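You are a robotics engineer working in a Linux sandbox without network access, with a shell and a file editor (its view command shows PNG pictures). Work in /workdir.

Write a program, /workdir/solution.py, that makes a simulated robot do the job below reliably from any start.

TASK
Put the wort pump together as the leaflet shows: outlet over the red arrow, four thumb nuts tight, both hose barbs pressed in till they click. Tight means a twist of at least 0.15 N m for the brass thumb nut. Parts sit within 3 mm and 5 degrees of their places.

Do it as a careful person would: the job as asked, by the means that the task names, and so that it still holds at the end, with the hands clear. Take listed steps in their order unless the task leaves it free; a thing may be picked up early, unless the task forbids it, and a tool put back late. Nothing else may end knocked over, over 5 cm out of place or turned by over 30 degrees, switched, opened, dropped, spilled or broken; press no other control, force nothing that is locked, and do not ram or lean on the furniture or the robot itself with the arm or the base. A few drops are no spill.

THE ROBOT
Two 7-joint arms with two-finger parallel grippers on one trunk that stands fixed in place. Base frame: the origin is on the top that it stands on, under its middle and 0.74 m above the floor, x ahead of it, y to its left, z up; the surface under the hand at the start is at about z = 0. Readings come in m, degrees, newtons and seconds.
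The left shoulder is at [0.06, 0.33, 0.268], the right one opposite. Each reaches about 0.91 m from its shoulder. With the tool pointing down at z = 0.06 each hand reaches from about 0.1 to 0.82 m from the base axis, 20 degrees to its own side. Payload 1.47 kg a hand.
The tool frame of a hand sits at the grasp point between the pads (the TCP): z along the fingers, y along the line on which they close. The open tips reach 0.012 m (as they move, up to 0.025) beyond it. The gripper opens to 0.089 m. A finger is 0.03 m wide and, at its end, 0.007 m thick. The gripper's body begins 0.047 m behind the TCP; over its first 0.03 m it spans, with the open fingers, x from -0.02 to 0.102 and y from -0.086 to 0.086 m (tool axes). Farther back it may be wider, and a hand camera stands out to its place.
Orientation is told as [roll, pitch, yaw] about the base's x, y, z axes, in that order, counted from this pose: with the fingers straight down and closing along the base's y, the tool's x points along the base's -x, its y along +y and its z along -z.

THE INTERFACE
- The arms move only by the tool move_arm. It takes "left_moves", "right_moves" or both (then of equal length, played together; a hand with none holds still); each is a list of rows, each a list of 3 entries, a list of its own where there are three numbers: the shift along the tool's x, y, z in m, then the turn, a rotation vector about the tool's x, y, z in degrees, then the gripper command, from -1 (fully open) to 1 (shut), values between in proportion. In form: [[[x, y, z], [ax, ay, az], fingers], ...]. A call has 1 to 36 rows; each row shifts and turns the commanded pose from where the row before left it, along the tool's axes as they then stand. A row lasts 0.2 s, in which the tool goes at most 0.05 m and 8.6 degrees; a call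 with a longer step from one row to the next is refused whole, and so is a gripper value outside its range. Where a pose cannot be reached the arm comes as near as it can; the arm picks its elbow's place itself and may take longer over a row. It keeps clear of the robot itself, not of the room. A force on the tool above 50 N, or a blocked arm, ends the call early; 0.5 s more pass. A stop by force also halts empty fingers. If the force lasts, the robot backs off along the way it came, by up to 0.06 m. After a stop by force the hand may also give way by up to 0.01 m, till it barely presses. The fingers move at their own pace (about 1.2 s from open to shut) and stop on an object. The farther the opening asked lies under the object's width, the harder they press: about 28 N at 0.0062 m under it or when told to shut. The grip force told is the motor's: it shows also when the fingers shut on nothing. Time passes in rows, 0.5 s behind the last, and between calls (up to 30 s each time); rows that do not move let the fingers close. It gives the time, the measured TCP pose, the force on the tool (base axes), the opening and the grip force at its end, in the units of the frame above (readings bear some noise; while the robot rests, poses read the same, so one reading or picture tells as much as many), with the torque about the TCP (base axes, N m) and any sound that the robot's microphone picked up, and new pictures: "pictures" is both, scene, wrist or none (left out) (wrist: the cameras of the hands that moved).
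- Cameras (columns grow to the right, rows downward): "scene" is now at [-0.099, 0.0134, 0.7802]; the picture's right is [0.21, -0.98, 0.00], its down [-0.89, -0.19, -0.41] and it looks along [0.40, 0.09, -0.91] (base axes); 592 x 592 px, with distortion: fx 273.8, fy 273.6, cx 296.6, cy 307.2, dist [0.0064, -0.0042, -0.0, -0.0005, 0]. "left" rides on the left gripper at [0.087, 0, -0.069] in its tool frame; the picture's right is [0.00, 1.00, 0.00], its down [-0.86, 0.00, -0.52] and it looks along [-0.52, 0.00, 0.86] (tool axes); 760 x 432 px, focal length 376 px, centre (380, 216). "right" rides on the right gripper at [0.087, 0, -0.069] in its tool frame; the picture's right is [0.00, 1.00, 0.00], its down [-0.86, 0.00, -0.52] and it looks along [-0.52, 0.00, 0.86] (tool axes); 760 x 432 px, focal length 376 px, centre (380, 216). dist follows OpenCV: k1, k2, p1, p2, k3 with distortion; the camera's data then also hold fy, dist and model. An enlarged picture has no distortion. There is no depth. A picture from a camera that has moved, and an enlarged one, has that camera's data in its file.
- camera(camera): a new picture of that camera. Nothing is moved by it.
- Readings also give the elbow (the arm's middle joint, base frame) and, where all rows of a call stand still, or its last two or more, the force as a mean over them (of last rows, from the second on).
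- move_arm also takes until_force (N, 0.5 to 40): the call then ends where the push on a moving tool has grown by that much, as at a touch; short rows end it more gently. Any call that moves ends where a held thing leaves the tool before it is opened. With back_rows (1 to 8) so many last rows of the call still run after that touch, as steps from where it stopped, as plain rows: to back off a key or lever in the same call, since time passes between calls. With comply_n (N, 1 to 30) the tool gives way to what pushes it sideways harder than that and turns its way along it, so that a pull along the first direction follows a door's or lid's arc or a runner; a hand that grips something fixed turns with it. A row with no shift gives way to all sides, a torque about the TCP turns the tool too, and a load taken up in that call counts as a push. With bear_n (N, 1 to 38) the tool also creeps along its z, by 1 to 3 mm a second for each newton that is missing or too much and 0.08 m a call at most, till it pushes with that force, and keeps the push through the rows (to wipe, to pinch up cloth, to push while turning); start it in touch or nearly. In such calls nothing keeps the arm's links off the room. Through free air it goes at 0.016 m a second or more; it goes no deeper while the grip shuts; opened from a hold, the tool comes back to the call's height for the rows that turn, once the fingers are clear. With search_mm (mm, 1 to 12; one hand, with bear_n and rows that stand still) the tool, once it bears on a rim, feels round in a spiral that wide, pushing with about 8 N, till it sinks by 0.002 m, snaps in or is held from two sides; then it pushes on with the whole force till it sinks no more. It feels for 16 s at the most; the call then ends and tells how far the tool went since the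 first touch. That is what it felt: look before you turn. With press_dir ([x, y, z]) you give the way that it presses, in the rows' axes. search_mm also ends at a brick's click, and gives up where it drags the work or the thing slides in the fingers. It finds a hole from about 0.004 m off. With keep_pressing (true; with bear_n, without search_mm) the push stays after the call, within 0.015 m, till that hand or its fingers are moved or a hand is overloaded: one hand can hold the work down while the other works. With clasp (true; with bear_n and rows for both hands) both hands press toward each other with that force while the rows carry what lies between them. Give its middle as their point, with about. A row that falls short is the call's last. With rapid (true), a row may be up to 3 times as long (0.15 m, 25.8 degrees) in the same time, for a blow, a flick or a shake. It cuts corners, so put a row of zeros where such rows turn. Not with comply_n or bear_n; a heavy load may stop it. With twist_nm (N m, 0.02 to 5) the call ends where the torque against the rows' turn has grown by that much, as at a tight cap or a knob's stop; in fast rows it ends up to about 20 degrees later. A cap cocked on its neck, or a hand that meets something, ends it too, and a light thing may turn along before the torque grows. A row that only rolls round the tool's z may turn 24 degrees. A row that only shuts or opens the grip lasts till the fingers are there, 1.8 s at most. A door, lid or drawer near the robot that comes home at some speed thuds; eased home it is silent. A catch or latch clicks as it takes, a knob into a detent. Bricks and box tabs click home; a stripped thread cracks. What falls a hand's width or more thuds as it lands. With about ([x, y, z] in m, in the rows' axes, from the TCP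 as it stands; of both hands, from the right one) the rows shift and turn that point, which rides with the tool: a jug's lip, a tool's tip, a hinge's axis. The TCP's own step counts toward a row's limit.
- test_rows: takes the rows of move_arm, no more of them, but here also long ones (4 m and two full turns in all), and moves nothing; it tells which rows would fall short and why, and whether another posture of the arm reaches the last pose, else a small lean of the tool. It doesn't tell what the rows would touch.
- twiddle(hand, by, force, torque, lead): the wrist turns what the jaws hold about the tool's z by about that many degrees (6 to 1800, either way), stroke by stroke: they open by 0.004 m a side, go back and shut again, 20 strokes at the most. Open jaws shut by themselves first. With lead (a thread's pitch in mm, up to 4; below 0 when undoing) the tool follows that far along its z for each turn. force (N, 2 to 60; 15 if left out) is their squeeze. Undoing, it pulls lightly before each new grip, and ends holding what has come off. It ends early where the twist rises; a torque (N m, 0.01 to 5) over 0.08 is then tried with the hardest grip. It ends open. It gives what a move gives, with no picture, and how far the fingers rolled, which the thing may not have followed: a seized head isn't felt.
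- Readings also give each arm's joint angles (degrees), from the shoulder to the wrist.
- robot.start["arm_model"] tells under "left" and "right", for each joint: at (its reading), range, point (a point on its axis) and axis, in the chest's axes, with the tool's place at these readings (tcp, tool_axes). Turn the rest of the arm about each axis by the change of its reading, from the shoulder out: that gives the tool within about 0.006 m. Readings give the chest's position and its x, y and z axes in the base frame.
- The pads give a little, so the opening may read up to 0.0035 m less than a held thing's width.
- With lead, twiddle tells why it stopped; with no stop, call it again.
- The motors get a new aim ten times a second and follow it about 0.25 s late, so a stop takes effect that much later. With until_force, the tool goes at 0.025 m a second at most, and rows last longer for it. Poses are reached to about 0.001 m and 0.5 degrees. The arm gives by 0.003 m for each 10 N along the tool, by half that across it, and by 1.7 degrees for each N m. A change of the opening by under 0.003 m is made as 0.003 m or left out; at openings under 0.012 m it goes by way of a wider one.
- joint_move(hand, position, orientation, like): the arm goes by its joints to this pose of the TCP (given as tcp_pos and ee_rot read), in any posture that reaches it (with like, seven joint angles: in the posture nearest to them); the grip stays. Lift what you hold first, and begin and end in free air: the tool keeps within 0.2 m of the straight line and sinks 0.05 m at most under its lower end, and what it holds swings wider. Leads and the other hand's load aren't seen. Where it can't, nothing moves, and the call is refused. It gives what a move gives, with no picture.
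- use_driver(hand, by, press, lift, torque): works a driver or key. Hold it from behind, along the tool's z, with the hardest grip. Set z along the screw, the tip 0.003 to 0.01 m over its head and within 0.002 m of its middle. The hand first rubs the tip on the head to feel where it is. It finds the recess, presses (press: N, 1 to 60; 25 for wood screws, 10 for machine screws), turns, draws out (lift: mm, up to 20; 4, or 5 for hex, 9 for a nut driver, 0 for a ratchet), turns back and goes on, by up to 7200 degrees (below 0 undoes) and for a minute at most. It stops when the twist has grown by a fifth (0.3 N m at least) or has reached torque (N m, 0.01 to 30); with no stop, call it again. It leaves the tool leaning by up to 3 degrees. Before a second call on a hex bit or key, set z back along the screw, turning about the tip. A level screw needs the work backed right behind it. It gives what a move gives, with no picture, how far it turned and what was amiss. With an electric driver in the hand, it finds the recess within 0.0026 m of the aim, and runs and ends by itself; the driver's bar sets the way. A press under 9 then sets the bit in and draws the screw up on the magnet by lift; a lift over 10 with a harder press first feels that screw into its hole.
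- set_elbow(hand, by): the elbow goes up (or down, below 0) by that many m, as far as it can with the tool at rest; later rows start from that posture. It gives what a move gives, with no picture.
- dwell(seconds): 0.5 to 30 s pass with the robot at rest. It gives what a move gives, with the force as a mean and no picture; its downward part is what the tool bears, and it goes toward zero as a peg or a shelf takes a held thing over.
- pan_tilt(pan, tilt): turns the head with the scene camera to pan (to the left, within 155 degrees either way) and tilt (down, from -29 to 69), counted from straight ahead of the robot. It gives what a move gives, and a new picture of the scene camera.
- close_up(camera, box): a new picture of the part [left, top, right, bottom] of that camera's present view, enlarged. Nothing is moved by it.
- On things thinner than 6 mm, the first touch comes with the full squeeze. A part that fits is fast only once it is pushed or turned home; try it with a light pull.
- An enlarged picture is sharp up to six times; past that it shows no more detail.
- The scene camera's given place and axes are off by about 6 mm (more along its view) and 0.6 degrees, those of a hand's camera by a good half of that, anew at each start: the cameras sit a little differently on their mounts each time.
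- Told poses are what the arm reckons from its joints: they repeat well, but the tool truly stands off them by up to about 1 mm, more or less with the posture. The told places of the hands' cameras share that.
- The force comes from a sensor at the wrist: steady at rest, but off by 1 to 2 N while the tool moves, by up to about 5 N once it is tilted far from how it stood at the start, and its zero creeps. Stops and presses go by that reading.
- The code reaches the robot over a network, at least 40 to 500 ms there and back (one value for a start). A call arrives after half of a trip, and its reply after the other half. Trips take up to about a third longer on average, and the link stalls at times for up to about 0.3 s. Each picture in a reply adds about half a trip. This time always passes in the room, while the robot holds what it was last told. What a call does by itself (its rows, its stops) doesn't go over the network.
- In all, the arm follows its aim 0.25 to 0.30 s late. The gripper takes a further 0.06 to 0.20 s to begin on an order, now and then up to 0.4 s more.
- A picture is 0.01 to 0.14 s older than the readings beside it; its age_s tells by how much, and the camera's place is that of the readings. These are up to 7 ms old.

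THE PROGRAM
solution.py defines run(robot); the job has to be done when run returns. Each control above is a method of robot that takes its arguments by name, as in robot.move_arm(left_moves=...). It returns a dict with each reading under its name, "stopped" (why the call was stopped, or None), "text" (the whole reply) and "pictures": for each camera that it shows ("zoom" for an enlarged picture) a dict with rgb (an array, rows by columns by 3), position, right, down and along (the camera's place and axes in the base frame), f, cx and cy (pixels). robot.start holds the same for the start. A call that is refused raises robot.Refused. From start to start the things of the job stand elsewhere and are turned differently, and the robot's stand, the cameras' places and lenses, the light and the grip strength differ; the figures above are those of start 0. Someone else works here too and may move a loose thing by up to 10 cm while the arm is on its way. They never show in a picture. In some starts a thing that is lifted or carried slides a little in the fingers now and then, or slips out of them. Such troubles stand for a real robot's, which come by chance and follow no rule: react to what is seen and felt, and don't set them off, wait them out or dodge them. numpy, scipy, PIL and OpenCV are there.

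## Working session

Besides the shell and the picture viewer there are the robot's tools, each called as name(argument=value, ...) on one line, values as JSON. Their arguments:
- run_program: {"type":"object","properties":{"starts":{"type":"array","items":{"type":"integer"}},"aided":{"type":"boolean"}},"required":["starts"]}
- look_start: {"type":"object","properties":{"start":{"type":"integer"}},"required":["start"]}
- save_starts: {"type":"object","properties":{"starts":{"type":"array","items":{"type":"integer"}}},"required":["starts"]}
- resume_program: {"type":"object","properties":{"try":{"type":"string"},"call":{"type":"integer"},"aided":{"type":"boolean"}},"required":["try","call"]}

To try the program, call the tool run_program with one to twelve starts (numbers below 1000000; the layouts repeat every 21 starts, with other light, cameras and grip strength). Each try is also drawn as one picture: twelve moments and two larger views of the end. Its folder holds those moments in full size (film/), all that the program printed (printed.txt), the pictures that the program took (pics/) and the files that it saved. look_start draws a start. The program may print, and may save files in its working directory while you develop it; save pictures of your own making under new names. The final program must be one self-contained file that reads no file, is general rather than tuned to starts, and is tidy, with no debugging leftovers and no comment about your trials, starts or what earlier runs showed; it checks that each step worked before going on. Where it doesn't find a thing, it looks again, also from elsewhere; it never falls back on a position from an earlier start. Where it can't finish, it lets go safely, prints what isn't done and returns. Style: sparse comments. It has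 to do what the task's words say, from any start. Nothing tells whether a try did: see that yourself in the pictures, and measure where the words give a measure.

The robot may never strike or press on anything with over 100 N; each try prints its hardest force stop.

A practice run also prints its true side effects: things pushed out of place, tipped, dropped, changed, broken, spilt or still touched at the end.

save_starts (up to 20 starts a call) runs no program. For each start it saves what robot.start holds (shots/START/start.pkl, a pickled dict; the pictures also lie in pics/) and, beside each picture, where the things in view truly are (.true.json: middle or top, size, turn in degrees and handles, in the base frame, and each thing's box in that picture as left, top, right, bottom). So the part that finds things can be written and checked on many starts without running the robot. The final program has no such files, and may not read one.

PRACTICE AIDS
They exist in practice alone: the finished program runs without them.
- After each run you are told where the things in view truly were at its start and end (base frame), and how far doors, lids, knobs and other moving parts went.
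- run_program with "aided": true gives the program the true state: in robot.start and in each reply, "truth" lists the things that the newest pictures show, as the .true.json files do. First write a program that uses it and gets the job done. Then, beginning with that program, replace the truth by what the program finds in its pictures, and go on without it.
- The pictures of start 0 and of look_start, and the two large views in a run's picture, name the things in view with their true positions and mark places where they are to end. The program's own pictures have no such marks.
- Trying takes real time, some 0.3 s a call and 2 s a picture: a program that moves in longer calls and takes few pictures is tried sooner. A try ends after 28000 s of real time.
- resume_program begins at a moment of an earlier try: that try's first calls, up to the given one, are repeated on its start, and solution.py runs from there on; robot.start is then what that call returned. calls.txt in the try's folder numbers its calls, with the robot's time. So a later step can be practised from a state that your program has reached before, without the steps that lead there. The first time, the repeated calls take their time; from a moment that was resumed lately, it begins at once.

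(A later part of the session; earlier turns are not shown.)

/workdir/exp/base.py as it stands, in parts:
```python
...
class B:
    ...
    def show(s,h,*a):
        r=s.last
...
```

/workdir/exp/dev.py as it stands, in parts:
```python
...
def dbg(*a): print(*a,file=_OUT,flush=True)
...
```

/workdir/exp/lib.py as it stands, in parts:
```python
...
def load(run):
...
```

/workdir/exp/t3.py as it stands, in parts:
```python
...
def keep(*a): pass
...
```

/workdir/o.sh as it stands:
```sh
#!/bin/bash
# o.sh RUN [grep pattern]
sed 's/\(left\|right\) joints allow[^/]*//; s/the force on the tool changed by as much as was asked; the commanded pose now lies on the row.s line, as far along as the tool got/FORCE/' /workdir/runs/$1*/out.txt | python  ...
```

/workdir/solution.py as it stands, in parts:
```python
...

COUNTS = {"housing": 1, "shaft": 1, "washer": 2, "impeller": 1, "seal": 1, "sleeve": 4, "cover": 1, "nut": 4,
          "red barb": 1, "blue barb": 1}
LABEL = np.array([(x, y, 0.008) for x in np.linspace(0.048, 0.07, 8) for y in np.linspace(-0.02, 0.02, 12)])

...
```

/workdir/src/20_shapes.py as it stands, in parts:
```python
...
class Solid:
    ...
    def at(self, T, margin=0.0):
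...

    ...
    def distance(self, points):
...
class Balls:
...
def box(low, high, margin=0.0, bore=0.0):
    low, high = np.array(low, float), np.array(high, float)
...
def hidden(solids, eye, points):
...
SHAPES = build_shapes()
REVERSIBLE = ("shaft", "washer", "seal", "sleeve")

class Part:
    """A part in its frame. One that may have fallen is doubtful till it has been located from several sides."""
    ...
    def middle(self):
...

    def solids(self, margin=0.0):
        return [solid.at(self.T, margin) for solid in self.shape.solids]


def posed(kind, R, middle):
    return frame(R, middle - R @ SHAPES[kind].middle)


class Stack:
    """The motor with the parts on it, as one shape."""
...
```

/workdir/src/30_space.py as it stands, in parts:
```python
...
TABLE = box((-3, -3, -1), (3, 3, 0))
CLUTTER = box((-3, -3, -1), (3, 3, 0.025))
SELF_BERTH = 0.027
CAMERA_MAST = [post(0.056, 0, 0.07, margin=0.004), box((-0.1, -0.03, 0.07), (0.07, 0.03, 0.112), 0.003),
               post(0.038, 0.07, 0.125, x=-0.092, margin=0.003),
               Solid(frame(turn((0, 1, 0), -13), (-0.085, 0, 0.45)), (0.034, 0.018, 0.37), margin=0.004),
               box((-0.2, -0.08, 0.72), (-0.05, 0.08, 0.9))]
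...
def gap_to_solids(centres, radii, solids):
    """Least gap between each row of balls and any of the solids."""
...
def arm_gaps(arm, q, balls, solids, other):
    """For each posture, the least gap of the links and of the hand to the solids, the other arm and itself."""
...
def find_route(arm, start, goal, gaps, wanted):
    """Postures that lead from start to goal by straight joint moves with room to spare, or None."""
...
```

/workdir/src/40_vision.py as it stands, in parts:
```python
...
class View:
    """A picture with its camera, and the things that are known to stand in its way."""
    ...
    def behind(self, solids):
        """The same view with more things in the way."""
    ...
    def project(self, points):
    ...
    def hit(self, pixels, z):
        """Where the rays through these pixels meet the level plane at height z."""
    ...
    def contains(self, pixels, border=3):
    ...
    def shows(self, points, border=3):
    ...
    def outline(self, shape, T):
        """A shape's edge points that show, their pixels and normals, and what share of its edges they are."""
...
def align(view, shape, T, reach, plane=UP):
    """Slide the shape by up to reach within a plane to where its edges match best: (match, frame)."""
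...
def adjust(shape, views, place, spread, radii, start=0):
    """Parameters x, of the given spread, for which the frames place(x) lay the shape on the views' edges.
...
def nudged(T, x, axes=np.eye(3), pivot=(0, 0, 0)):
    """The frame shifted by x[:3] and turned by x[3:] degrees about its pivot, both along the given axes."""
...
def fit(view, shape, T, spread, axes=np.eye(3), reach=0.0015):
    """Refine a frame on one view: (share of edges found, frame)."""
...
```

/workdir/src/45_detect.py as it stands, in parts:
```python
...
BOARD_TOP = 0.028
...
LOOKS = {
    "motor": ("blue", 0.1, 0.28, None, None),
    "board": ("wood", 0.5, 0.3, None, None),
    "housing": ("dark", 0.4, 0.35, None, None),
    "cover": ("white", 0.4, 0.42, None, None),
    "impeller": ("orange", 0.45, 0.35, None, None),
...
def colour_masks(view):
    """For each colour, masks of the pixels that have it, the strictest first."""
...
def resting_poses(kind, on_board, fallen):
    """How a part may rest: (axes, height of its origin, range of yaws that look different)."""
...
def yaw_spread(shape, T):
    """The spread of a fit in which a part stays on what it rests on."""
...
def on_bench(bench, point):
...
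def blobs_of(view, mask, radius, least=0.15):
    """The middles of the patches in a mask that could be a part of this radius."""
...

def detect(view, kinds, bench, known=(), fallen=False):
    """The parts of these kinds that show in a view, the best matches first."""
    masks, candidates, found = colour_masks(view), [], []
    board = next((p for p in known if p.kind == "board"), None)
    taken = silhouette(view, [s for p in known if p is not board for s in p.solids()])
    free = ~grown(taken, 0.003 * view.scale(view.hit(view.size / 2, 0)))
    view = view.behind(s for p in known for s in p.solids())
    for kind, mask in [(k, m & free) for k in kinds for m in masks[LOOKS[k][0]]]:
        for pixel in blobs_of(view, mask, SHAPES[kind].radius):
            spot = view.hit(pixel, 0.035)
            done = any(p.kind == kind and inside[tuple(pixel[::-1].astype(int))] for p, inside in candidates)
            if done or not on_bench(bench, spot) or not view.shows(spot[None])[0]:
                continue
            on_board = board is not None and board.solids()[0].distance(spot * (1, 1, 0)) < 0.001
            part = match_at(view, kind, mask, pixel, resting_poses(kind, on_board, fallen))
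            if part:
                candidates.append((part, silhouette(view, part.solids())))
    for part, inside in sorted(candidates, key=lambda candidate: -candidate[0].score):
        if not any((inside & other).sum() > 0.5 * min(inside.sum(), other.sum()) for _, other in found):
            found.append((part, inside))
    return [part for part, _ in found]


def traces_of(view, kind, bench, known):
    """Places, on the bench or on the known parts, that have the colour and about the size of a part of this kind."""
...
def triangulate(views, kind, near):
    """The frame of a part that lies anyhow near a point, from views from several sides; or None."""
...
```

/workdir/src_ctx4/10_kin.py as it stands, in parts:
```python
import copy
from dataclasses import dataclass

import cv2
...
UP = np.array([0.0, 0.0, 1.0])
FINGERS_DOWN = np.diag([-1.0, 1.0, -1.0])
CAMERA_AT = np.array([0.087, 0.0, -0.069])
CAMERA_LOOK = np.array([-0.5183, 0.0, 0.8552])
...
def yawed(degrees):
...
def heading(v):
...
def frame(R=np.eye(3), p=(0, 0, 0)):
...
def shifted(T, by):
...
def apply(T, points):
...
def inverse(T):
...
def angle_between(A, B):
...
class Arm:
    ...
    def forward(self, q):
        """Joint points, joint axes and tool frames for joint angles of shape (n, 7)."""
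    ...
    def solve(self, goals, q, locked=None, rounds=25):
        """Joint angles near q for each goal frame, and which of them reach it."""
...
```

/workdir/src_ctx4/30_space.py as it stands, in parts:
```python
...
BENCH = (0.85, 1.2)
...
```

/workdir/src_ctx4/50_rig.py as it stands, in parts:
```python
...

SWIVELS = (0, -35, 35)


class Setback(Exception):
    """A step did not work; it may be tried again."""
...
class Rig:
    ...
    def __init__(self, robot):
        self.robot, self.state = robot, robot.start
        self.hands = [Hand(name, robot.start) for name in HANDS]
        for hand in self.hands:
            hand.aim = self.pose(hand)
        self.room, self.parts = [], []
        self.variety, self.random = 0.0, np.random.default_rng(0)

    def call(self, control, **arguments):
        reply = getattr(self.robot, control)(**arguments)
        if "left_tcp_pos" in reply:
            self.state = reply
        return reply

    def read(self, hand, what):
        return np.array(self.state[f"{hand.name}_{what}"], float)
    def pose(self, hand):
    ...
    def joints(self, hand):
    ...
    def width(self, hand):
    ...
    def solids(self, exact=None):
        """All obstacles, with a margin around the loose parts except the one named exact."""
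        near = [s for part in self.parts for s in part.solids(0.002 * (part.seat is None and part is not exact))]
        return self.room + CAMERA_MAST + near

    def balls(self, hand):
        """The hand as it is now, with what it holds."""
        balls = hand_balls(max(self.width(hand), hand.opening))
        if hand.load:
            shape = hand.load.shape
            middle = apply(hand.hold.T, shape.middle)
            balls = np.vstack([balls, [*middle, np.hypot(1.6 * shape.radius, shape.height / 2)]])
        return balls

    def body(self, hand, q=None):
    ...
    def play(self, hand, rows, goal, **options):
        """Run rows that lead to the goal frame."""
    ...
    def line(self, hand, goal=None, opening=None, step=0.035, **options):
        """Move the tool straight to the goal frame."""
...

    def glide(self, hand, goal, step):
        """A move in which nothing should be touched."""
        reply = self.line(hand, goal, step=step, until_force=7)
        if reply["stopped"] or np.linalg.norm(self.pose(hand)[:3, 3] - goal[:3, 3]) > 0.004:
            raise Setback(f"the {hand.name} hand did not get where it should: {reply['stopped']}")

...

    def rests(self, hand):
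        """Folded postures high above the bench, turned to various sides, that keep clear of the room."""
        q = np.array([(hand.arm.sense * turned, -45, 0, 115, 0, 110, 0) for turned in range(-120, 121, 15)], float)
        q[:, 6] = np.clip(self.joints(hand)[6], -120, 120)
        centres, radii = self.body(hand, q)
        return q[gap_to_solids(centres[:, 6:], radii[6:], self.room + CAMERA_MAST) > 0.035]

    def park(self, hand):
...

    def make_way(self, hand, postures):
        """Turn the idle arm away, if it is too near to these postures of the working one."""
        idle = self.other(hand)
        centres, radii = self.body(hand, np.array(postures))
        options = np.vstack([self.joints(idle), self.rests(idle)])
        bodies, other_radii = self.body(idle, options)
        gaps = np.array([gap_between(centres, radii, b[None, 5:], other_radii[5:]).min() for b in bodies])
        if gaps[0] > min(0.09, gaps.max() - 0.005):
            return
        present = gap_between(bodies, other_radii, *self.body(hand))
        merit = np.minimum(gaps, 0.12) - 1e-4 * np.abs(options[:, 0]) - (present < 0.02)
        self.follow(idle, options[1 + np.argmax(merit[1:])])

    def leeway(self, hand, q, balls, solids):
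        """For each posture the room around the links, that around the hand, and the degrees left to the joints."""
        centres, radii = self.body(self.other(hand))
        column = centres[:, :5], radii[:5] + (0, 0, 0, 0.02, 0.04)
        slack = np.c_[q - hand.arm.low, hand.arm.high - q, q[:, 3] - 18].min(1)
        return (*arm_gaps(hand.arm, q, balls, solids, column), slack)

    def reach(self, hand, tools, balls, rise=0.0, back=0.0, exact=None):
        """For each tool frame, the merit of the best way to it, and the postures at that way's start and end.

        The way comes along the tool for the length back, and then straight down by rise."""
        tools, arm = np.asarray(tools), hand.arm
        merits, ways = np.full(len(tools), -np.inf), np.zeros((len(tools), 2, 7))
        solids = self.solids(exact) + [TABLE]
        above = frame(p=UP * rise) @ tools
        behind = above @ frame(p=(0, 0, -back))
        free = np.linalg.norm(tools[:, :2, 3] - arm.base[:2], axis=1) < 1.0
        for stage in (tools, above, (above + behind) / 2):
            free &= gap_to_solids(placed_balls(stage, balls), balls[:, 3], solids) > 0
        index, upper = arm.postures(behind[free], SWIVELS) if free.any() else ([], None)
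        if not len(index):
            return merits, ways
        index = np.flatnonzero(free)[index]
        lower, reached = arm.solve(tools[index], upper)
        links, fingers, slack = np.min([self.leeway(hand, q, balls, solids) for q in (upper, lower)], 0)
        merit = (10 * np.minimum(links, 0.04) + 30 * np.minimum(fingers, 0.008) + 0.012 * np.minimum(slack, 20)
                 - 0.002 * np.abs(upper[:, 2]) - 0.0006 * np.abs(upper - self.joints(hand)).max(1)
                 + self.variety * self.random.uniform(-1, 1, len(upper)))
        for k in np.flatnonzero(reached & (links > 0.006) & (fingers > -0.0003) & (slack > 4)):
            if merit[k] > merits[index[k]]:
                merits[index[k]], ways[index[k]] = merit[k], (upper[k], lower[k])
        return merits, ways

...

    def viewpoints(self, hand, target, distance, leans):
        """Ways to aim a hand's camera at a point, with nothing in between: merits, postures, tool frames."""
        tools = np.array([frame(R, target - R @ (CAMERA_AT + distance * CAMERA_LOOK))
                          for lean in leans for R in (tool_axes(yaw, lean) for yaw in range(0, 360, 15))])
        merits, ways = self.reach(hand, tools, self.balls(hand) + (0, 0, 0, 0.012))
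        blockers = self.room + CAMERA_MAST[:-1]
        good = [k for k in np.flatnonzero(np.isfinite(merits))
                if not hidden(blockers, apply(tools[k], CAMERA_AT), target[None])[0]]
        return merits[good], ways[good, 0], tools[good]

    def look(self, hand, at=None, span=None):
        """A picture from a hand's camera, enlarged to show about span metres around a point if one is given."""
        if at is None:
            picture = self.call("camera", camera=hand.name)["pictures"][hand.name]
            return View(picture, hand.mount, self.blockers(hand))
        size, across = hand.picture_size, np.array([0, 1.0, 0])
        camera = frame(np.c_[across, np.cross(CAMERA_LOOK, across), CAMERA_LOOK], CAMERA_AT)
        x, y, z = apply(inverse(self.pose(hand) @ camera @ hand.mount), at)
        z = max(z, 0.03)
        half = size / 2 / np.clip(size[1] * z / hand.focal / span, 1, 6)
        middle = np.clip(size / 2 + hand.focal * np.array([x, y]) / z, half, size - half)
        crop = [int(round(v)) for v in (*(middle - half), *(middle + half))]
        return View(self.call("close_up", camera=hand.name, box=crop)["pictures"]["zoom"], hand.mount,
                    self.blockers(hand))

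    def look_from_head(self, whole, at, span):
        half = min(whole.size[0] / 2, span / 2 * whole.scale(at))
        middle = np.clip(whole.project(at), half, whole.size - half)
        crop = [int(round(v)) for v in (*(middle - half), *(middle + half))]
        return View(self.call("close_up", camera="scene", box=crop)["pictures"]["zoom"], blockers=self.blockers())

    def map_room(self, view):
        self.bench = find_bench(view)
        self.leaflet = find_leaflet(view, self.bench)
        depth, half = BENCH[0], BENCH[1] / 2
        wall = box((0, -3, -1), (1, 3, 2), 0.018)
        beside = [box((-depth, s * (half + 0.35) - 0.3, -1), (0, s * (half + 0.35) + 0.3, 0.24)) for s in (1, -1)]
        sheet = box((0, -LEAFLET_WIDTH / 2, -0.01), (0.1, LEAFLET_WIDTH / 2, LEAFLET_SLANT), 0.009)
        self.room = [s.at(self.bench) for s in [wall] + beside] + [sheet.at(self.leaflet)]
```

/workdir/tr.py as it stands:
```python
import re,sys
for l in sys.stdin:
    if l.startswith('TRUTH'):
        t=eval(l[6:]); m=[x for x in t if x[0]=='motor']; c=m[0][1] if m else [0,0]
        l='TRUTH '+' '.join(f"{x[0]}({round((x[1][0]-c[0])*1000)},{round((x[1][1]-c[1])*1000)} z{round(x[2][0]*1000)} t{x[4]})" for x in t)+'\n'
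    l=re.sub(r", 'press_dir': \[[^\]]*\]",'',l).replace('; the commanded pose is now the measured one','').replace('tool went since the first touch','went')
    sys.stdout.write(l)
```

```bash
cd /workdir && ./o.sh 024_start110 . 260 | sed -n '/=== step 10/,/=== step 11/p' | grep -E 'lowered|bear_n|SETBACK|in hand|pump|until_force.: 6' | head -40; grep -h -i -E 'snap|click|thud' runs/024_start116/out.txt runs/024_start112/out.txt | cut -c100-400 | head
```

```text
in hand cover 0.92 0.92 shift [-0.3  0.1  0. ] [-0.2  0.1 -0. ] turn [-0.   0.   0.1] [0.  0.  0.1]
pump 0.45 0.71 [-1.5 -0.   0.6] 0.24
   295 move_ l t390.0 r828 [0.1854, -0.0885, 0.1535] [0.1, 0.0, 6.2] F [0.4, 0.3, -0.5] w 0.0233 28.0 {'until_force': 6} / stopped in row 9 (left hand): FORCE
lowered cover [ 0.3 -0.4  5.5] drop 0.0 True
   296 move_ l t399.2 r876 [0.1838, -0.0874, 0.1528] [-2.1, -1.3, 5.9] F [0.6, 0.7, -0.4] w 0.0233 27.9 {'bear_n': 9, 'search_mm': 3} / the left went: [-0.0013, 0.0006, -0.0004] / stopped in row 1 (left hand): it sank and bears again, or is held from two sides
lowered cover [-1.3  0.7  4.8] drop 0.0 True
   297 move_ l t406.4 r910 [0.183, -0.0865, 0.1527] [-3.0, -1.9, 6.2] F [1.1, -0.8, -0.9] w 0.0233 27.7 {'bear_n': 9, 'search_mm': 3} / the left went: [-0.0009, 0.0012, 0.0003] / stopped in row 1 (left hand): it sank and bears again, or is held from two sides
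lowered cover [-2.1  1.6  4.7] drop 0.0 True
   298 move_ l t413.8 r944 [0.1829, -0.0862, 0.1526] [-3.8, -2.2, 6.0] F [0.9, -0.1, -0.7] w 0.0233 27.9 {'bear_n': 9, 'search_mm': 3} / the left went: [-0.0006, 0.0009, 0.0004] / stopped in row 1 (left hand): it sank and bears again, or is held from two sides
lowered cover [-2.2  1.9  4.6] drop 0.0 True
   299 move_ l t423.3 r1004 [0.1837, -0.0849, 0.1524] [-4.4, -2.2, 6.0] F [0.2, 0.1, -0.7] w 0.0233 27.5 {'bear_n': 9, 'search_mm': 3} / the left went: [0.0006, 0.0018, 0.0002] / stopped in row 1 (left hand): it sank and bears again, or is held from two sides
lowered cover [-1.4  3.2  4.4] drop 0.0 True
SETBACK the cover does not go down to its seat 
in hand cover 0.77 0.91 shift [ 0.  -0.2 -0.8] [-0.1 -0.1 -0.4] turn [ 0.  -0.  -0.2] [-0.3 -1.2 -0.3]
pump 0.44 0.71 [ 0.1 -0.2  0.4] 0.16
   305 move_ l t433.4 r1031 [0.1854, -0.0892, 0.1529] [0.2, 0.2, 5.9] F [0.4, 0.4, -0.2] w 0.0233 27.8 {'until_force': 6} / stopped in row 9 (left hand): FORCE
lowered cover [ 0.4 -1.   4.9] drop 0.0 True
   306 move_ l t441.7 r1075 [0.1836, -0.0875, 0.153] [-0.6, -0.4, 6.2] F [1.0, -0.4, -1.4] w 0.0233 27.8 {'bear_n': 9, 'search_mm': 3} / the left went: [-0.0015, 0.0012, 0.0004] / stopped in row 1 (left hand): it sank and bears again, or is held from two sides
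lowered cover [-1.4  0.7  5. ] drop 0.0 True
   307 move_ l t449.0 r1123 [0.1832, -0.0871, 0.1529] [-1.7, -0.9, 6.1] F [1.4, -1.3, -1.7] w 0.0233 27.9 {'bear_n': 9, 'search_mm': 3} / the left went: [-0.0013, 0.0014, 0.0005] / stopped in row 1 (left hand): it sank and bears again, or is held from two side
lowered cover [-1.8  1.1  4.9] drop 0.0 True
   308 move_ l t456.5 r1169 [0.1834, -0.0864, 0.1525] [-2.7, -1.6, 6.1] F [1.5, -0.5, -0.7] w 0.0233 27.5 {'bear_n': 9, 'search_mm': 3} / the left went: [-0.001, 0.0014, 0.0004] / stopped in row 1 (left hand): it sank and bears again, or is held from two sides
lowered cover [-1.6  1.8  4.5] drop 0.0 True
   309 move_ l t463.9 r1210 [0.1829, -0.0864, 0.1521] [-3.4, -2.0, 6.3] F [0.8, 0.1, 0.7] w 0.0233 28.0 {'bear_n': 9, 'search_mm': 3} / the left went: [-0.0009, 0.0008, 0.0002] / stopped in row 1 (left hand): it sank and bears again, or is held from two sides
lowered cover [-2.1  1.8  4.1] drop 0.0 True
SETBACK the cover does not go down to its seat 
in hand cover 0.9 0.9 shift [-0.  -0.2  0.2] [ 0.  -0.1  0.1] turn [ 0. -0. -0.] [ 0.  -0.1 -0. ]
pump 0.44 0.69 [ 0.1 -0.2  0.2] 0.28
   333 move_ l t496.2 r1277 [0.1853, -0.0883, 0.1486] [0.1, 0.1, -16.8] F [0.4, 1.3, 3.0] w 0.0235 27.4 {'until_force': 6} 
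lowered cover [-0.1 -0.2  0.2] drop 0.0 False
pump 0.68 0.83 [ 0.2 -0.  -0.3] 0.09
```

```bash
cd /workdir && for n in 106 110 113 116; do echo "-- $n"; grep TRUTH runs/024_start$n/out.txt | sed -n '10p;11p' | python -c "
import sys
for l in sys.stdin:
    t=eval(l[6:]); print([x for x in t if x[0] in('motor','shaft','impeller','washer','cover','housing')])"; grep -E '^shaft' runs/024_start$n/out.txt; grep -E 'lowered cover' runs/024_start$n/out.txt | head -3; done; grep -h -i -o -E '[^/]*(snap|click|thud)[^/]*' runs/024_start*/out.txt runs/021*/out.txt | sort | uniq -c
```

```text
-- 106
[('motor', [0.264, 0.145, 0.065], [0.0, 0.13], -137.0, 0), ('housing', [0.253, 0.135, 0.091], [0.066, 0.116], -137.0, 0), ('shaft', [0.263, 0.145, 0.093], [0.069, 0.117], -136.0, 1), ('washer', [0.264, 0.145, 0.08], [0.078, 0.083], -118.0, 0), ('impeller', [0.263, 0.144, 0.094], [0.083, 0.106], -175.0, 0), ('washer', [0.263, 0.144, 0.108], [0.106, 0.111], 178.0, 0)]
[('motor', [0.264, 0.145, 0.065], [0.0, 0.13], -137.0, 0), ('housing', [0.253, 0.135, 0.091], [0.066, 0.116], -137.0, 0), ('shaft', [0.264, 0.144, 0.093], [0.069, 0.117], -136.0, 1), ('washer', [0.264, 0.145, 0.08], [0.078, 0.083], -118.0, 0), ('impeller', [0.263, 0.144, 0.094], [0.083, 0.106], -175.0, 0), ('washer', [0.263, 0.144, 0.108], [0.106, 0.111], 178.0, 0), ('cover', [0.264, 0.145, 0.126], [0.112, 0.14], 133.0, 0)]
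shaft 0.81 0.86 [ 0.14 -0.09  0.  ]
shaft 0.78 0.69 [ 0.21  0.06 -0.  ]
shaft 0.57 0.75 [-1.37 -0.99  0.  ]
lowered cover [ 0.6 -0.5  7.8] drop 0.0 True
lowered cover [-0.4  0.3 -1.4] drop 0.0 True
-- 110
[('motor', [0.185, -0.087, 0.065], [0.0, 0.13], 51.0, 0), ('housing', [0.195, -0.076, 0.091], [0.066, 0.116], 51.0, 0), ('shaft', [0.187, -0.088, 0.093], [0.069, 0.117], -54.0, 3), ('impeller', [0.187, -0.088, 0.094], [0.083, 0.106], 152.0, 0), ('washer', [0.188, -0.088, 0.108], [0.106, 0.111], -9.0, 0)]
[('motor', [0.185, -0.087, 0.065], [0.0, 0.13], 51.0, 0), ('housing', [0.195, -0.076, 0.091], [0.066, 0.116], 51.0, 0), ('impeller', [0.186, -0.088, 0.094], [0.083, 0.106], 160.0, 0), ('washer', [0.187, -0.088, 0.108], [0.106, 0.111], 0.0, 0), ('cover', [0.185, -0.088, 0.126], [0.112, 0.14], 51.0, 0)]
shaft 0.81 0.87 [0.   0.25 0.  ]
shaft 0.73 0.83 [0.12 0.13 0.  ]
shaft 0.53 0.62 [ 1.8  -1.63 -0.  ]
lowered cover [ 0.3 -0.4  5.5] drop 0.0 True
lowered cover [-1.3  0.7  4.8] drop 0.0 True
lowered cover [-2.1  1.6  4.7] drop 0.0 True
-- 113
[('motor', [0.353, 0.082, 0.065], [0.0, 0.13], -33.0, 0), ('housing', [0.366, 0.073, 0.091], [0.066, 0.116], -33.0, 0), ('shaft', [0.353, 0.081, 0.093], [0.069, 0.117], -63.0, 0), ('impeller', [0.353, 0.081, 0.094], [0.083, 0.106], -10.0, 0), ('washer', [0.354, 0.081, 0.108], [0.106, 0.111], -123.0, 0)]
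[('motor', [0.353, 0.082, 0.065], [0.0, 0.13], -33.0, 0), ('housing', [0.366, 0.073, 0.091], [0.066, 0.116], -33.0, 0), ('impeller', [0.353, 0.081, 0.094], [0.083, 0.106], -10.0, 0), ('washer', [0.354, 0.081, 0.108], [0.106, 0.111], -123.0, 0), ('cover', [0.353, 0.082, 0.126], [0.112, 0.14], -33.0, 0)]
shaft 0.73 0.81 [-0.48 -0.36 -0.  ]
shaft 0.64 0.8 [-0.11 -0.34  0.  ]
shaft 0.59 0.71 [-0.2  -0.48  0.  ]
lowered cover [ 0.4  0.5 -1.1] drop 0.0 False
-- 116
[('motor', [0.282, 0.092, 0.065], [0.0, 0.13], -144.0, 0), ('housing', [0.271, 0.083, 0.091], [0.066, 0.116], -143.0, 0), ('shaft', [0.283, 0.092, 0.093], [0.069, 0.117], -131.0, 0), ('washer', [0.283, 0.092, 0.08], [0.078, 0.083], -171.0, 0), ('impeller', [0.283, 0.091, 0.094], [0.083, 0.106], 141.0, 0), ('washer', [0.283, 0.092, 0.108], [0.106, 0.111], -129.0, 0)]
[('motor', [0.282, 0.092, 0.065], [0.0, 0.13], -144.0, 0), ('housing', [0.271, 0.083, 0.091], [0.066, 0.116], -143.0, 0), ('washer', [0.283, 0.092, 0.08], [0.078, 0.083], -171.0, 0), ('impeller', [0.283, 0.091, 0.094], [0.083, 0.106], 141.0, 0), ('washer', [0.283, 0.092, 0.108], [0.106, 0.111], -129.0, 0), ('cover', [0.283, 0.092, 0.126], [0.112, 0.14], -54.0, 0)]
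shaft 0.74 0.86 [-0.41 -0.04  0.  ]
shaft 0.73 0.82 [-0.14  0.35  0.  ]
shaft 0.55 0.75 [-0.11 -0.31  0.  ]
lowered cover [-0.4 -0.   1.1] drop 0.0 True
     12     snapshot(g,i); dbg('=== step',i,s.kind,'real',round(_tm.time()-_T0)); g.do(s); tell()
      1    93 joint l t153.1 r291 [0.1862, -0.0596, 0.1884] [0.7, -0.6, -117.6] F [2.9, 1.0, 2.1] w 0.0 22.6  heard: thud 
      2  heard: snap
```

```bash
cd /workdir && python - <<'EOF'
import re
p='src/10_kin.py'; s=open(p).read()
s=s.replace("import copy\nfrom dataclasses","import copy\nfrom contextlib import contextmanager\nfrom dataclasses")
open(p,'w').write(s)
p='src/30_space.py'; s=open(p).read()
s=s.replace("CLUTTER = box((-3, -3, -1), (3, 3, 0.025))\n","")
open(p,'w').write(s)
p='src/45_detect.py'; s=open(p).read()
s=s.replace('''def detect(view, kinds, bench, known=(), fallen=False):
    """The parts of these kinds that show in a view, the best matches first."""''','''def detect(view, kinds, bench, known=(), fallen=()):
    """The parts of these kinds that show in a view, the best matches first. Fallen kinds may lie otherwise."""''')
s=s.replace("resting_poses(kind, on_board, fallen))\n            if part:","resting_poses(kind, on_board, kind in fallen))\n            if part:")
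open(p,'w').write(s)

p='src/50_rig.py'; s=open(p).read()
def rep(a,b,cnt=1):
    global s
    assert s.count(a)>=1,a
    s=s.replace(a,b)
rep('''        self.room, self.parts = [], []
        self.variety, self.random = 0.0, np.random.default_rng(0)
''','''        self.room, self.parts, self.clutter = [], [], 0.15
        self.head_mount = np.eye(4)
        self.dead_ends, self.clicks = [], 0
        self.variety, self.random = 0.0, np.random.default_rng(0)
''')
rep('''            self.state = reply
        return reply
''','''            self.state = reply
            self.clicks += "snap" in reply["text"] or "click" in reply["text"]
        return reply
''')
rep('''        """All obstacles, with a margin around the loose parts except the one named exact."""
        near = [s for part in self.parts for s in part.solids(0.002 * (part.seat is None and part is not exact))]
        return self.room + CAMERA_MAST + near
''','''        """All obstacles, with a margin beside the loose parts except the one named exact."""
        solids = self.room + CAMERA_MAST
        for part in self.parts:
            margin = 0.002 * (part.seat is None and part is not exact)
            solids += [solid.at(shifted(part.T, -margin * UP), margin) for solid in part.shape.solids]
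        return solids

    @contextmanager
    def without(self, part):
        parts, self.parts = self.parts, [other for other in self.parts if other is not part]
        try:
            yield
        finally:
            self.parts = parts
''')
a=s.index("    def glide(self"); b=s.index("    def rests(self")
s=s[:a]+'''    def glide(self, hand, goal, step, touch=0.0):
        """A move in which nothing should be touched, unless within that much of the goal."""
        stopped = self.line(hand, goal, step=step, until_force=7)["stopped"]
        if np.linalg.norm(self.pose(hand)[:3, 3] - goal[:3, 3]) > (touch if stopped else 0.004):
            self.check_load(hand)
            self.dead_ends.append(goal)
            raise Setback(f"the {hand.name} hand did not get where it should")

    def rise(self, hand):
        self.line(hand, shifted(hand.aim, 0.04 * UP), step=0.01)
        self.line(hand, shifted(hand.aim, 0.03 * UP))

    def holds(self, hand, width):
        return width - 0.0048 < self.width(hand) < width + 0.0018 and self.read(hand, "finger_force") > 8

    def check_load(self, hand):
        """Make sure that the hand still holds its part."""
        if hand.load and not self.holds(hand, hand.hold.width):
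            self.call("dwell", seconds=0.5)
            if not self.holds(hand, hand.hold.width):
                part, hand.load.T = hand.load, self.pose(hand) @ hand.hold.T
                hand.load = hand.hold = None
                self.miss(part)
                raise Setback(f"the {part.kind} has left the {hand.name} hand")

    def miss(self, part):
        raise NotImplementedError

    def gaps(self, hand):
        """A function that gives the least gap around the whole arm for each posture."""
        balls, solids = self.balls(hand), self.solids() + [TABLE.at(frame(p=self.clutter * UP))]
        other = self.body(self.other(hand))
        return lambda q: np.minimum(*arm_gaps(hand.arm, q, balls, solids, other))

    def swing(self, hand, q, splits=2):
        start = self.joints(hand)
        T = hand.arm.forward(q)[2][0]
        angles = Rotation.from_matrix(T[:3, :3] @ FINGERS_DOWN).as_euler("xyz", degrees=True)
        try:
            reply = self.call("joint_move", hand=hand.name, position=T[:3, 3].tolist(),
                              orientation=angles.tolist(), like=q.tolist())
        except self.robot.Refused as why:
            if not splits:
                self.dead_ends.append(T)
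                raise Setback(f"the {hand.name} arm refused a move: {why}")
            self.swing(hand, (start + q) / 2, splits - 1)
            return self.swing(hand, q, splits - 1)
        hand.aim = self.pose(hand) if reply["stopped"] else T
        self.check_load(hand)
        if reply["stopped"]:
            raise Setback(f"the {hand.name} arm stopped: {reply['stopped']}")

    def carry(self, hand, q):
        """Take a load gently along the way of a joint move, by rows, where the arm can keep to that way."""
        arm, start = hand.arm, self.joints(hand)
        shares = np.linspace(0, 1, 40)
        tools = arm.forward(start + shares[:, None] * (q - start))[2]
        along = np.cumsum([0] + [max(np.linalg.norm((B - A)[:3, 3]) / CARRY_STEP, angle_between(A, B) / CARRY_TURN)
                                 for A, B in zip(tools, tools[1:])])
        shares = np.interp(np.linspace(0, along[-1], int(along[-1]) + 2), along, shares)[1:]
        planned = start + shares[:, None] * (q - start)
        tools, postures, rows = arm.forward(planned)[2], [start[None]], []
        for before, tool in zip([hand.aim, *tools], tools):
            posture, reached = arm.solve(tool[None], postures[-1])
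            move = inverse(before) @ tool
            if not reached[0] or angle_between(before, tool) > 8.5:
                return
            postures.append(posture)
            rows.append([move[:3, 3].tolist(), Rotation.from_matrix(move[:3, :3]).as_rotvec(degrees=True).tolist(), 1])
        gaps = self.gaps(hand)
        if len(rows) <= 36 and (gaps(np.vstack(postures[1:])) > np.minimum(gaps(planned), 0.025) - 0.006).all():
            stopped = self.play(hand, rows, tools[-1])["stopped"]
            self.check_load(hand)
            if stopped:
                raise Setback(f"the {hand.name} arm stopped: {stopped}")

    def travel(self, hand, q, then=()):
        """Go to a posture by way of free air, with the other arm out of the way of it and of those after it."""
        postures = [*np.linspace(self.joints(hand), q, 6)[1:], *then]
        self.make_way(hand, postures, 0.09)
        route = self.route(hand, q, (0.025,))
        if route is None:
            self.make_way(hand, postures, 0.3)
        self.follow(hand, q, route)

    def route(self, hand, q, rooms):
        routes = (find_route(hand.arm, self.joints(hand), q, self.gaps(hand), room) for room in rooms)
        return next((route for route in routes if route), None)

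    def follow(self, hand, q, route=None):
        if np.abs(q - self.joints(hand)).max() < 1:
            return
        route = route or self.route(hand, q, (0.025, 0.015, 0.008))
        if route is None:
            self.dead_ends.append(hand.arm.forward(q)[2][0])
            raise Setback(f"no free way for the {hand.name} arm")
        for stop in route:
            start = self.joints(hand)
            change = np.abs(stop - start)
            pieces = change.max() // 50 if hand.load else change[:6].max() // 70
            for posture in np.linspace(start, stop, int(pieces) + 2)[1:]:
                if hand.load:
                    self.carry(hand, posture)
                if not hand.load or np.abs(posture - self.joints(hand)).max() > 5 or self.off(hand, posture):
                    self.swing(hand, posture)

    def off(self, hand, q):
        tool = hand.arm.forward(q)[2][0]
        return np.linalg.norm((tool - hand.aim)[:3, 3]) > 0.002 or angle_between(tool, hand.aim) > 1

'''+s[b:]
rep('''    def make_way(self, hand, postures):
        """Turn the idle arm away, if it is too near to these postures of the working one."""''','''    def make_way(self, hand, postures, room):
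        """Turn the idle arm away, if it leaves less than this room around these postures of the working one."""''')
rep("min(0.09, gaps.max() - 0.005)","min(room, gaps.max() - 0.005)")
rep("np.minimum(gaps, 0.12) - 1e-4","np.minimum(gaps, room + 0.03) - 1e-4")
rep("(0, 0, 0, 0.02, 0.04)","(0, 0, 0, 0.005, 0.025)")
rep('''        for k in np.flatnonzero(reached & (links''','''        for end in self.dead_ends:
            merit -= [0.4 * any(np.linalg.norm((T - end)[:3, 3]) < 0.035 and angle_between(T, end) < 20
                                for T in (tools[k], behind[k])) for k in index]
        for k in np.flatnonzero(reached & (links''')
a=s.index("    def viewpoints(self"); b=s.index("    def look(self")
s=s[:a]+'''    def viewpoints(self, hand, target, distance, leans, points):
        """Ways to aim a hand's camera at a target, the better the more of the points show: merits, postures, tools."""
        tools = np.array([frame(R, target - R @ (CAMERA_AT + distance * CAMERA_LOOK))
                          for lean in leans for R in (tool_axes(yaw, lean) for yaw in range(0, 360, 15))])
        merits, ways = self.reach(hand, tools, self.balls(hand) + (0, 0, 0, 0.012))
        blockers = self.room + CAMERA_MAST[:-1] + [solid for part in self.parts for solid in part.solids()]
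        blockers += [Balls(centres[0, :5], radii[:5]) for centres, radii in map(self.body, self.hands)]
        shown = np.array([np.isfinite(merit) and 1 - hidden(blockers, apply(tool, CAMERA_AT), points).mean()
                          for merit, tool in zip(merits, tools)], float)
        good = shown > 0.5 * shown.max()
        return (merits + 2 * shown)[good], ways[good, 0], tools[good]

    def views_around(self, hand, target, span, viewpoints, count):
        """Enlarged pictures of a target from those of the viewpoints that lie far apart."""
        merits, postures, tools = viewpoints
        sights = tools[:, :3, :3] @ CAMERA_LOOK
        apart = (np.array([[angle_between(A, B) for A in tools] for B in tools]) / 2
                 + np.degrees(np.arccos(np.clip(sights @ sights.T, -1, 1))))
        chosen, views = [int(np.argmax(merits))], []
        while len(chosen) < min(count, len(tools)):
            nearest = apart[chosen].min(0)
            chosen.append(int(np.argmax(np.where(nearest > 1, nearest + 100 * merits, -np.inf))))
        for k in sorted(chosen, key=lambda k: postures[k, 6]):
            self.travel(hand, postures[k])
            views.append(self.look(hand, target, span))
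        return views

'''+s[b:]
rep('''["pictures"]["zoom"], blockers=self.blockers())''','''["pictures"]["zoom"], self.head_mount,
                    self.blockers())''')
rep("    def map_room(self, view):\n","    def map_room(self, view, doubt):\n")
rep("(1, 3, 2), 0.018)","(1, 3, 2), 0.018 + doubt)")
rep("LEAFLET_SLANT), 0.009)","LEAFLET_SLANT), 0.009 + doubt)")
rep('''SWIVELS = (0, -35, 35)
''','''SWIVELS = (0, -35, 35)
CARRY_STEP, CARRY_TURN = 0.025, 7.0
''')
open(p,'w').write(s)
EOF
```

```text
(no output)
```

```bash
cd /workdir && python - <<'EOF'
p='src/50_rig.py'; s=open(p).read()
def rep(a,b):
    global s
    assert s.count(a)==1,(s.count(a),a)
    s=s.replace(a,b)
rep('''    def miss(self, part):
        raise NotImplementedError

''','')
rep('''    def balls(self, hand):
''','''    def count(self, kind):
        return sum(part.kind == kind for part in self.parts)

    def miss(self, part):
        """Note that a part is not where it was, and has to be looked for near there."""
        self.parts = [other for other in self.parts if other is not part]
        if self.count(part.kind) < COUNTS[part.kind]:
            self.fallen.add(part.kind)
            self.astray[part.kind] = part.middle, self.count(part.kind) + 1

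    def balls(self, hand):
''')
rep('''        self.head_mount = np.eye(4)
''','''        self.fallen, self.astray = set(), {}
        self.head_mount = np.eye(4)
''')
open(p,'w').write(s)
p='src/20_shapes.py'; s=open(p).read()
rep('''REVERSIBLE = (''','''COUNTS = {"housing": 1, "shaft": 1, "washer": 2, "impeller": 1, "seal": 1, "sleeve": 4, "cover": 1, "nut": 4,
          "red barb": 1, "blue barb": 1}
REVERSIBLE = (''')
rep('''    def solids(self, margin=0.0):
        return [solid.at(self.T, margin) for solid in self.shape.solids]
''','''    def solids(self, margin=0.0):
        return [solid.at(self.T, margin) for solid in self.shape.solids]

    def halo(self):
        """Points around the part's top, from which to tell how much of it would show."""
        a = np.radians(np.arange(0, 360, 30))
        top = max(solid.corners()[:, 2].max() for solid in self.solids())
        return np.c_[self.middle[:2] + self.shape.radius * np.c_[np.cos(a), np.sin(a)], 0 * a + top + 0.001]
''')
open(p,'w').write(s)
EOF
cat > src/60_world.py <<'EOF'


# ---------------------------------------------------------------- what lies where

LABEL = np.array([(x, y, 0.008) for x in np.linspace(0.048, 0.07, 8) for y in np.linspace(-0.02, 0.02, 12)])


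def level(T, z=0.0):
    return frame(yawed(heading(T[:3, 0])), (T[0, 3], T[1, 3], z))


class World(Rig):
    """Keeps track of the parts."""

    def __init__(self, robot):
        super().__init__(robot)
        self.motor = self.board = None
        self.arrow_seen = self.stale = False
        self.barren = []
        self.doubt = 0.03

    @property
    def fitted(self):
        return [part for part in self.parts if part.seat is not None and part is not self.motor]

    def wanted(self, kind):
        return COUNTS[kind] - sum(part.kind == kind for part in self.fitted)

    def loose(self, kind):
        return sorted((p for p in self.parts if p.kind == kind and p.seat is None), key=lambda p: -p.score)

    def around(self, part, margin=0.0):
        return [solid for other in self.parts if other is not part for solid in other.solids(margin)]

    def move_motor(self, T):
        for part in [self.motor] + self.fitted:
            part.T = T @ part.seat

    def note(self, view, hand=None):
        """Take in the loose parts that a view shows, and forget those that it shows to be gone."""
        known = [self.motor, self.board] + self.fitted
        seen = detect(view, [kind for kind in COUNTS if self.wanted(kind)], self.bench, known, self.fallen)
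        view = view.behind(s for p in known for s in p.solids(0.003))
        for part in seen:
            part.score *= 1.3 if hand else 1
            part.doubtful = part.kind in self.fallen
        for old in [p for p in self.parts if p not in known]:
            twin = min(seen, key=lambda p: np.linalg.norm(p.middle - old.middle), default=None)
            same = twin and twin.kind == old.kind
            near = max(0.025, 0.7 * max(2 * old.shape.radius, old.shape.height)) if same else 0.014
            if twin and np.linalg.norm(twin.middle - old.middle) < near:
                seen.remove(twin)
                if old.located or twin.score < (0.6 if hand else 1) * old.score:
                    continue
                if same and abs(twin.tilt - old.tilt) > 20:
                    twin.T = shifted(old.T, (twin.middle - old.middle) * (1, 1, 0))
                old.kind, old.shape, old.T, old.score = twin.kind, twin.shape, twin.T, twin.score
            elif (hand and view.contains(view.project(old.middle), 40) and view.outline(old.shape, old.T)[3] > 0.9
                  and align(view, old.shape, old.T, 0.012)[0] < LOOKS[old.kind][2] and not old.located):
                self.miss(old)
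        self.parts += seen
        for kind in COUNTS:
            ranked = self.loose(kind)
            self.parts = [p for p in self.parts if p not in ranked[self.wanted(kind):]
                          or p.located or p.score > 0.7 * ranked[0].score]
        self.unseen &= ~view.shows(self.spots, 25)
        return view

    # ---- with the head's camera

    def find_large(self, whole, kind):
        pixels = [p for mask in colour_masks(whole)[LOOKS[kind][0]] for p in blobs_of(whole, mask, 0.05)]
        for spot in [s for s in whole.hit(np.reshape(pixels, (-1, 2)), 0.03) if on_bench(self.bench, s)][:3]:
            found = detect(self.look_from_head(whole, spot, 0.42), [kind], self.bench)
            if found:
                return found[0]
        return None

    def overview(self, swivel=0):
        """Fold the arms away and take a picture of the bench with the head's camera."""
        for hand in self.hands:
            self.park(hand)
        pan = heading(apply(self.bench, (-0.45, 0, 0)) - self.robot.start["pictures"]["scene"]["position"])
        return View(self.call("pan_tilt", pan=pan + swivel, tilt=60)["pictures"]["scene"], self.head_mount)

    def scan(self, whole):
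        return [self.note(self.look_from_head(whole, apply(self.bench, (x, y, 0)), 0.5))
                for x in (-0.22, -0.62) for y in (0.36, 0, -0.36)]

    def survey(self):
        """Find the room, the motor and the board, set the cameras right by them, and then find the parts."""
        self.parts, self.motor, self.board, self.head_mount, self.arrow_seen = [], None, None, np.eye(4), False
        self.map_room(View(self.robot.start["pictures"]["scene"]), 0.02)
        for swivel in self.random.uniform(-15, 15, 3) * (bool(self.variety), 1, 1):
            whole = self.overview(swivel)
            self.motor, self.board = self.find_large(whole, "motor"), self.find_large(whole, "board")
            if self.motor and self.board:
                break
        else:
            raise Setback("the motor or the parts board is not to be seen")
        self.map_room(whole, 0.015)
        self.motor.seat, self.parts, self.clutter = np.eye(4), [self.motor, self.board], 0.06
        seen = self.landmarks()
        self.calibrate(min(self.hands, key=lambda hand: self.random.normal(0, self.variety)
                           + abs(np.linalg.norm(hand.arm.base - self.motor.T[:3, 3]) - 0.42)))
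        self.measure_board()
        self.calibrate_head(whole, seen)
        whole = self.overview()
        self.map_room(whole, 0.0)
        grid = np.mgrid[-BENCH[0] + 0.02:-0.02:0.025, -BENCH[1] / 2 + 0.02:BENCH[1] / 2:0.025, 0.012:1]
        spots = apply(self.bench, grid.reshape(3, -1).T)
        room = gap_to_solids(spots[:, None], np.zeros(1), self.room + CAMERA_MAST + self.motor.solids())
        self.spots = spots[(room > 0.005) & np.all([np.linalg.norm(spots - h.arm.base, axis=1) > 0.07
                                                    for h in self.hands], 0)]
        self.spots[self.board.solids()[0].distance(self.spots) < 0, 2] += BOARD_TOP
        self.unseen = np.ones(len(self.spots), bool)
        self.scan(whole)
        self.clutter, self.stale = 0.025, False

    def landmarks(self):
        return np.array([apply(self.motor.T, (0, 0, 0.06)), apply(self.board.T, (0, 0, BOARD_TOP))])

    def calibrate_head(self, whole, seen):
        """Find how the head's camera sits on its mount, from where it saw the landmarks."""
        spread = np.array([0.006, 0.006, 0.01, 0.6, 0.6, 0.6])

        def misses(x):
            truly = apply(inverse(whole.T @ nudged(np.eye(4), x * spread)), self.landmarks())
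            pixels = whole.centre + whole.f * truly[:, :2] / truly[:, 2:]
            return np.r_[2 * (pixels - whole.project(seen)).ravel(), x]

        x = least_squares(misses, np.zeros(6)).x
        dbg("head", (seen - self.landmarks()).round(3).tolist(), x.round(1), misses(x)[:4].round(1))
        self.head_mount = nudged(np.eye(4), x * spread)

    def resurvey(self):
        """Look over the bench again, since something is not where it was."""
        whole = self.overview(self.random.uniform(-8, 8))
        view, stack = self.look_from_head(whole, self.motor.middle, 0.42), Stack(self.fitted)
        match, T = max((align(view, stack, level(self.motor.T) @ frame(yawed(yaw)), 0.13)
                        for yaw in range(-42, 43, 6)), key=lambda trial: trial[0])
        T = fit(view, stack, T, yaw_spread(self.motor.shape, T), reach=0.004)[1]
        dbg("resurvey", round(match, 2), (T - self.motor.T)[:3, 3].round(3), round(angle_between(T, self.motor.T), 1))
        if match > 0.25 and (np.linalg.norm((T - self.motor.T)[:3, 3]) > 0.012 or angle_between(T, self.motor.T) > 4):
            self.move_motor(T)
        board = self.find_large(whole, "board")
        if board and np.linalg.norm(board.middle - self.board.middle) > 0.015:
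            self.parts = [p for p in self.parts
                          if p is self.board or self.board.solids()[0].distance(p.middle * (1, 1, 0)) > 0]
            self.board.T = board.T
        self.stale, self.doubt = False, 0.03
        return self.scan(whole)

    # ---- with the hands' cameras

    def calibrate(self, hand):
        """Find how the hand's camera sits on its mount, from views of the motor from several sides."""
        target, stack = apply(self.motor.T, (0, 0, 0.075)), Stack(self.fitted)
        hand.mount, hand.calibrated = np.eye(4), False
        viewpoints = self.viewpoints(hand, target, 0.25, (0, 30), self.motor.halo())
        if len(viewpoints[0]) < 4:
            raise Setback(f"the {hand.name} camera cannot look at the motor")
        views = self.views_around(hand, target, 0.21, viewpoints, 4)
        guesses = [self.match_pump(view, 0.04) for view in views]
        base = level(np.mean(guesses, 0))

        def motor(x):
            return nudged(base, x[6:])

        def place(x):
            return [v.T @ inverse(nudged(np.eye(4), x[:6])) @ inverse(v.T) @ motor(x) for v in views]

        spread = np.array([0.004] * 3 + [0.4] * 3 + [0.01, 0.01, 0.0004, 0.05, 0.05, 2])
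        corners = box((-0.05, -0.05, 0.01), (0.05, 0.05, 0.11)).corners()
        start = least_squares(lambda x: np.r_[np.concatenate(
            [(apply(T, corners) - apply(G, corners)).ravel() / 0.001 for T, G in zip(place(x * spread), guesses)]), x],
            np.zeros(12)).x * spread
        x, share = adjust(stack, views, place, spread, (4, 3, 2.5, 2, 2), start=start)
        dbg("calibrated", hand.name, round(share, 2), (x[:6] * [1000, 1000, 1000, 1, 1, 1]).round(2), motor(x)[:3, 3].round(4))
        if share < 0.35:
            raise Setback(f"the {hand.name} camera's views of the motor do not agree")
        hand.mount = nudged(np.eye(4), x[:6])
        self.move_motor(motor(x))
        if not self.arrow_seen:
            self.find_arrow(views, place(x))
        hand.calibrated = True

    def find_arrow(self, views, frames):
        """Turn the motor's frame so that its x points to the red label."""
        red = np.zeros(2)
        for view, T in zip(views, frames):
            mask = colour_masks(view)["red"][0]
            for side in (0, 1):
                pixels = view.project(apply(T, LABEL @ yawed(180 * side)))
                u, v = np.round(pixels[view.contains(pixels)]).astype(int).T
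                red[side] += mask[v, u].sum()
        if red.max() < 15 + 4 * red.min():
            raise Setback("the red arrow is not to be seen")
        self.arrow_seen = True
        self.move_motor(self.motor.T @ frame(yawed(180 * np.argmax(red))))

    def match_pump(self, view, reach):
        """The motor's frame as this view shows it."""
        stack = Stack(self.fitted)
        match, T = align(view, stack, level(self.motor.T), reach)
        share, T = fit(view, stack, T, (0.003, 0.003, 0.002, 0.25, 0.25, 1.5), reach=0.002)
        dbg("pump", round(match, 2), round(share, 2), ((T - self.motor.T)[:3, 3] * 1000).round(1), round(angle_between(T, self.motor.T), 2))
        keep(view, stack, T, "pump")
        if share < (0.3 if match > 0.2 else 0.45):
            self.stale = True
            raise Setback("the pump is not where it was")
        return T

    def face(self, target, distance, leans, points):
        """Aim the better placed hand's camera at a target, so that most of the points show. Gives that hand."""
        options = [(merit + 0.3 * hand.calibrated, hand, q) for hand in self.hands
                   for merit, q, _ in zip(*self.viewpoints(hand, target, distance, leans, points))]
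        if not options:
            return None
        _, hand, q = max(options, key=lambda option: option[0])
        self.travel(hand, q)
        return hand

    def measure_board(self):
        board = self.board
        hand = self.face(board.middle, 0.3, (15, 30), board.halo())
        if hand:
            view = self.look(hand).behind(self.motor.solids())
            share, T = fit(view, board.shape, align(view, board.shape, board.T, 0.045)[1],
                           yaw_spread(board.shape, board.T), reach=0.006)
            dbg("board", hand.name, round(share, 2), T[:3, 3].round(4))
            keep(view, board.shape, T, "board")
            if share > 0.3:
                board.T = T
                return
        board.T = shifted(board.T, 0 * UP)

    def inspect(self, target):
        """Look at the bench around a point."""
        near = self.spots[np.linalg.norm((self.spots - target)[:, :2], axis=1) < 0.12]
        unseen = self.spots[self.unseen & (np.linalg.norm((self.spots - target)[:, :2], axis=1) < 0.12)]
        hand = self.face(target, 0.3, (0, 15, 30, 50), np.vstack([[target] * 20, near[::4], unseen]))
        return [self.note(self.look(hand), hand)] if hand else []

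    def circle(self, part, distance, span, count):
        """Enlarged pictures of a part from several sides."""
        options = [(hand, self.viewpoints(hand, part.middle, distance, (-15, 0, 15, 50), part.halo()))
                   for hand in self.hands]
        hand, viewpoints = max(options, key=lambda option: len(option[1][0]) * (1 + option[0].calibrated))
        if len(viewpoints[0]) < 2:
            return []
        if not hand.calibrated:
            self.calibrate(hand)
        return self.views_around(hand, part.middle, span, viewpoints, count)

    def locate(self, part):
        """Find how a part lies, however that is; tell whether it is there at all."""
        size = max(2.9 * part.shape.radius, part.shape.height)
        views = [view.behind(self.around(part)) for view in self.circle(part, 0.15 + size / 2, 1.2 * size + 0.05, 3)]
        T = triangulate(views, part.kind, part.middle) if views else None
        if T is None:
            return False
        part.T, part.score, part.doubtful, part.located = T, 1.2, False, True
        return not any(other.kind == part.kind and np.linalg.norm(other.middle - part.middle) < 0.004
                       for other in self.parts if other is not part)

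    # ---- searching

    def settle_doubts(self, kind):
        for part in [part for part in self.loose(kind) if part.doubtful]:
            if not self.locate(part):
                self.miss(part)

    def follow_up(self, kind, views, near, count):
        """Look closely at whatever in the views may be a fallen part of this kind, till that many are known."""
        self.settle_doubts(kind)
        places = [place for view in views if kind in self.fallen and self.count(kind) < count
                  for place in traces_of(view, kind, self.bench, self.parts)]
        tries = 0
        for place in sorted(places, key=lambda place: np.linalg.norm(place - near)):
            fresh = all(np.linalg.norm(place - other) > 0.025 for other in self.barren)
            if fresh and tries < 3 and self.count(kind) < count:
                part, tries = Part(kind, posed(kind, np.eye(3), place)), tries + 1
                dbg("trace", kind, place.round(3))
                if self.locate(part):
                    self.parts.append(part)
                else:
                    self.barren.append(place)

    def search(self, kind):
        """Look for a part of this kind that has gone astray, and on till at least one loose one is known."""
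        self.settle_doubts(kind)
        near, count = self.astray.get(kind, (self.motor.middle, 0))
        looks = [lambda: self.inspect(near * (1, 1, 0) + 0.012 * UP), self.resurvey,
                 lambda: self.circle(self.motor, 0.25, 0.24, 3)]
        for look in looks:
            if self.count(kind) < count:
                self.follow_up(kind, look(), near, count)
        self.astray.pop(kind, None)
        while self.unseen.any() and not self.loose(kind):
            spots = self.spots[self.unseen]
            crowd = (np.linalg.norm(spots[:, None] - spots, axis=2) < 0.08).sum(1)
            target = spots[np.argmax(0.005 * crowd * (not count) - np.linalg.norm(spots - near, axis=1))]
            dbg("inspect", kind, target.round(2), self.unseen.sum())
            self.unseen &= np.linalg.norm(self.spots - target, axis=1) > 0.04
            self.follow_up(kind, self.inspect(target), near, self.count(kind) + 1)
        if not self.loose(kind):
            self.unseen, self.barren = np.linalg.norm(self.spots - near, axis=1) < 0.4 + 4 * self.variety, []
            self.fallen.add(kind)
            self.astray[kind] = near, self.count(kind) + 1
            raise Setback(f"no {kind} is to be seen")
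EOF
```

```text
(no output)
```

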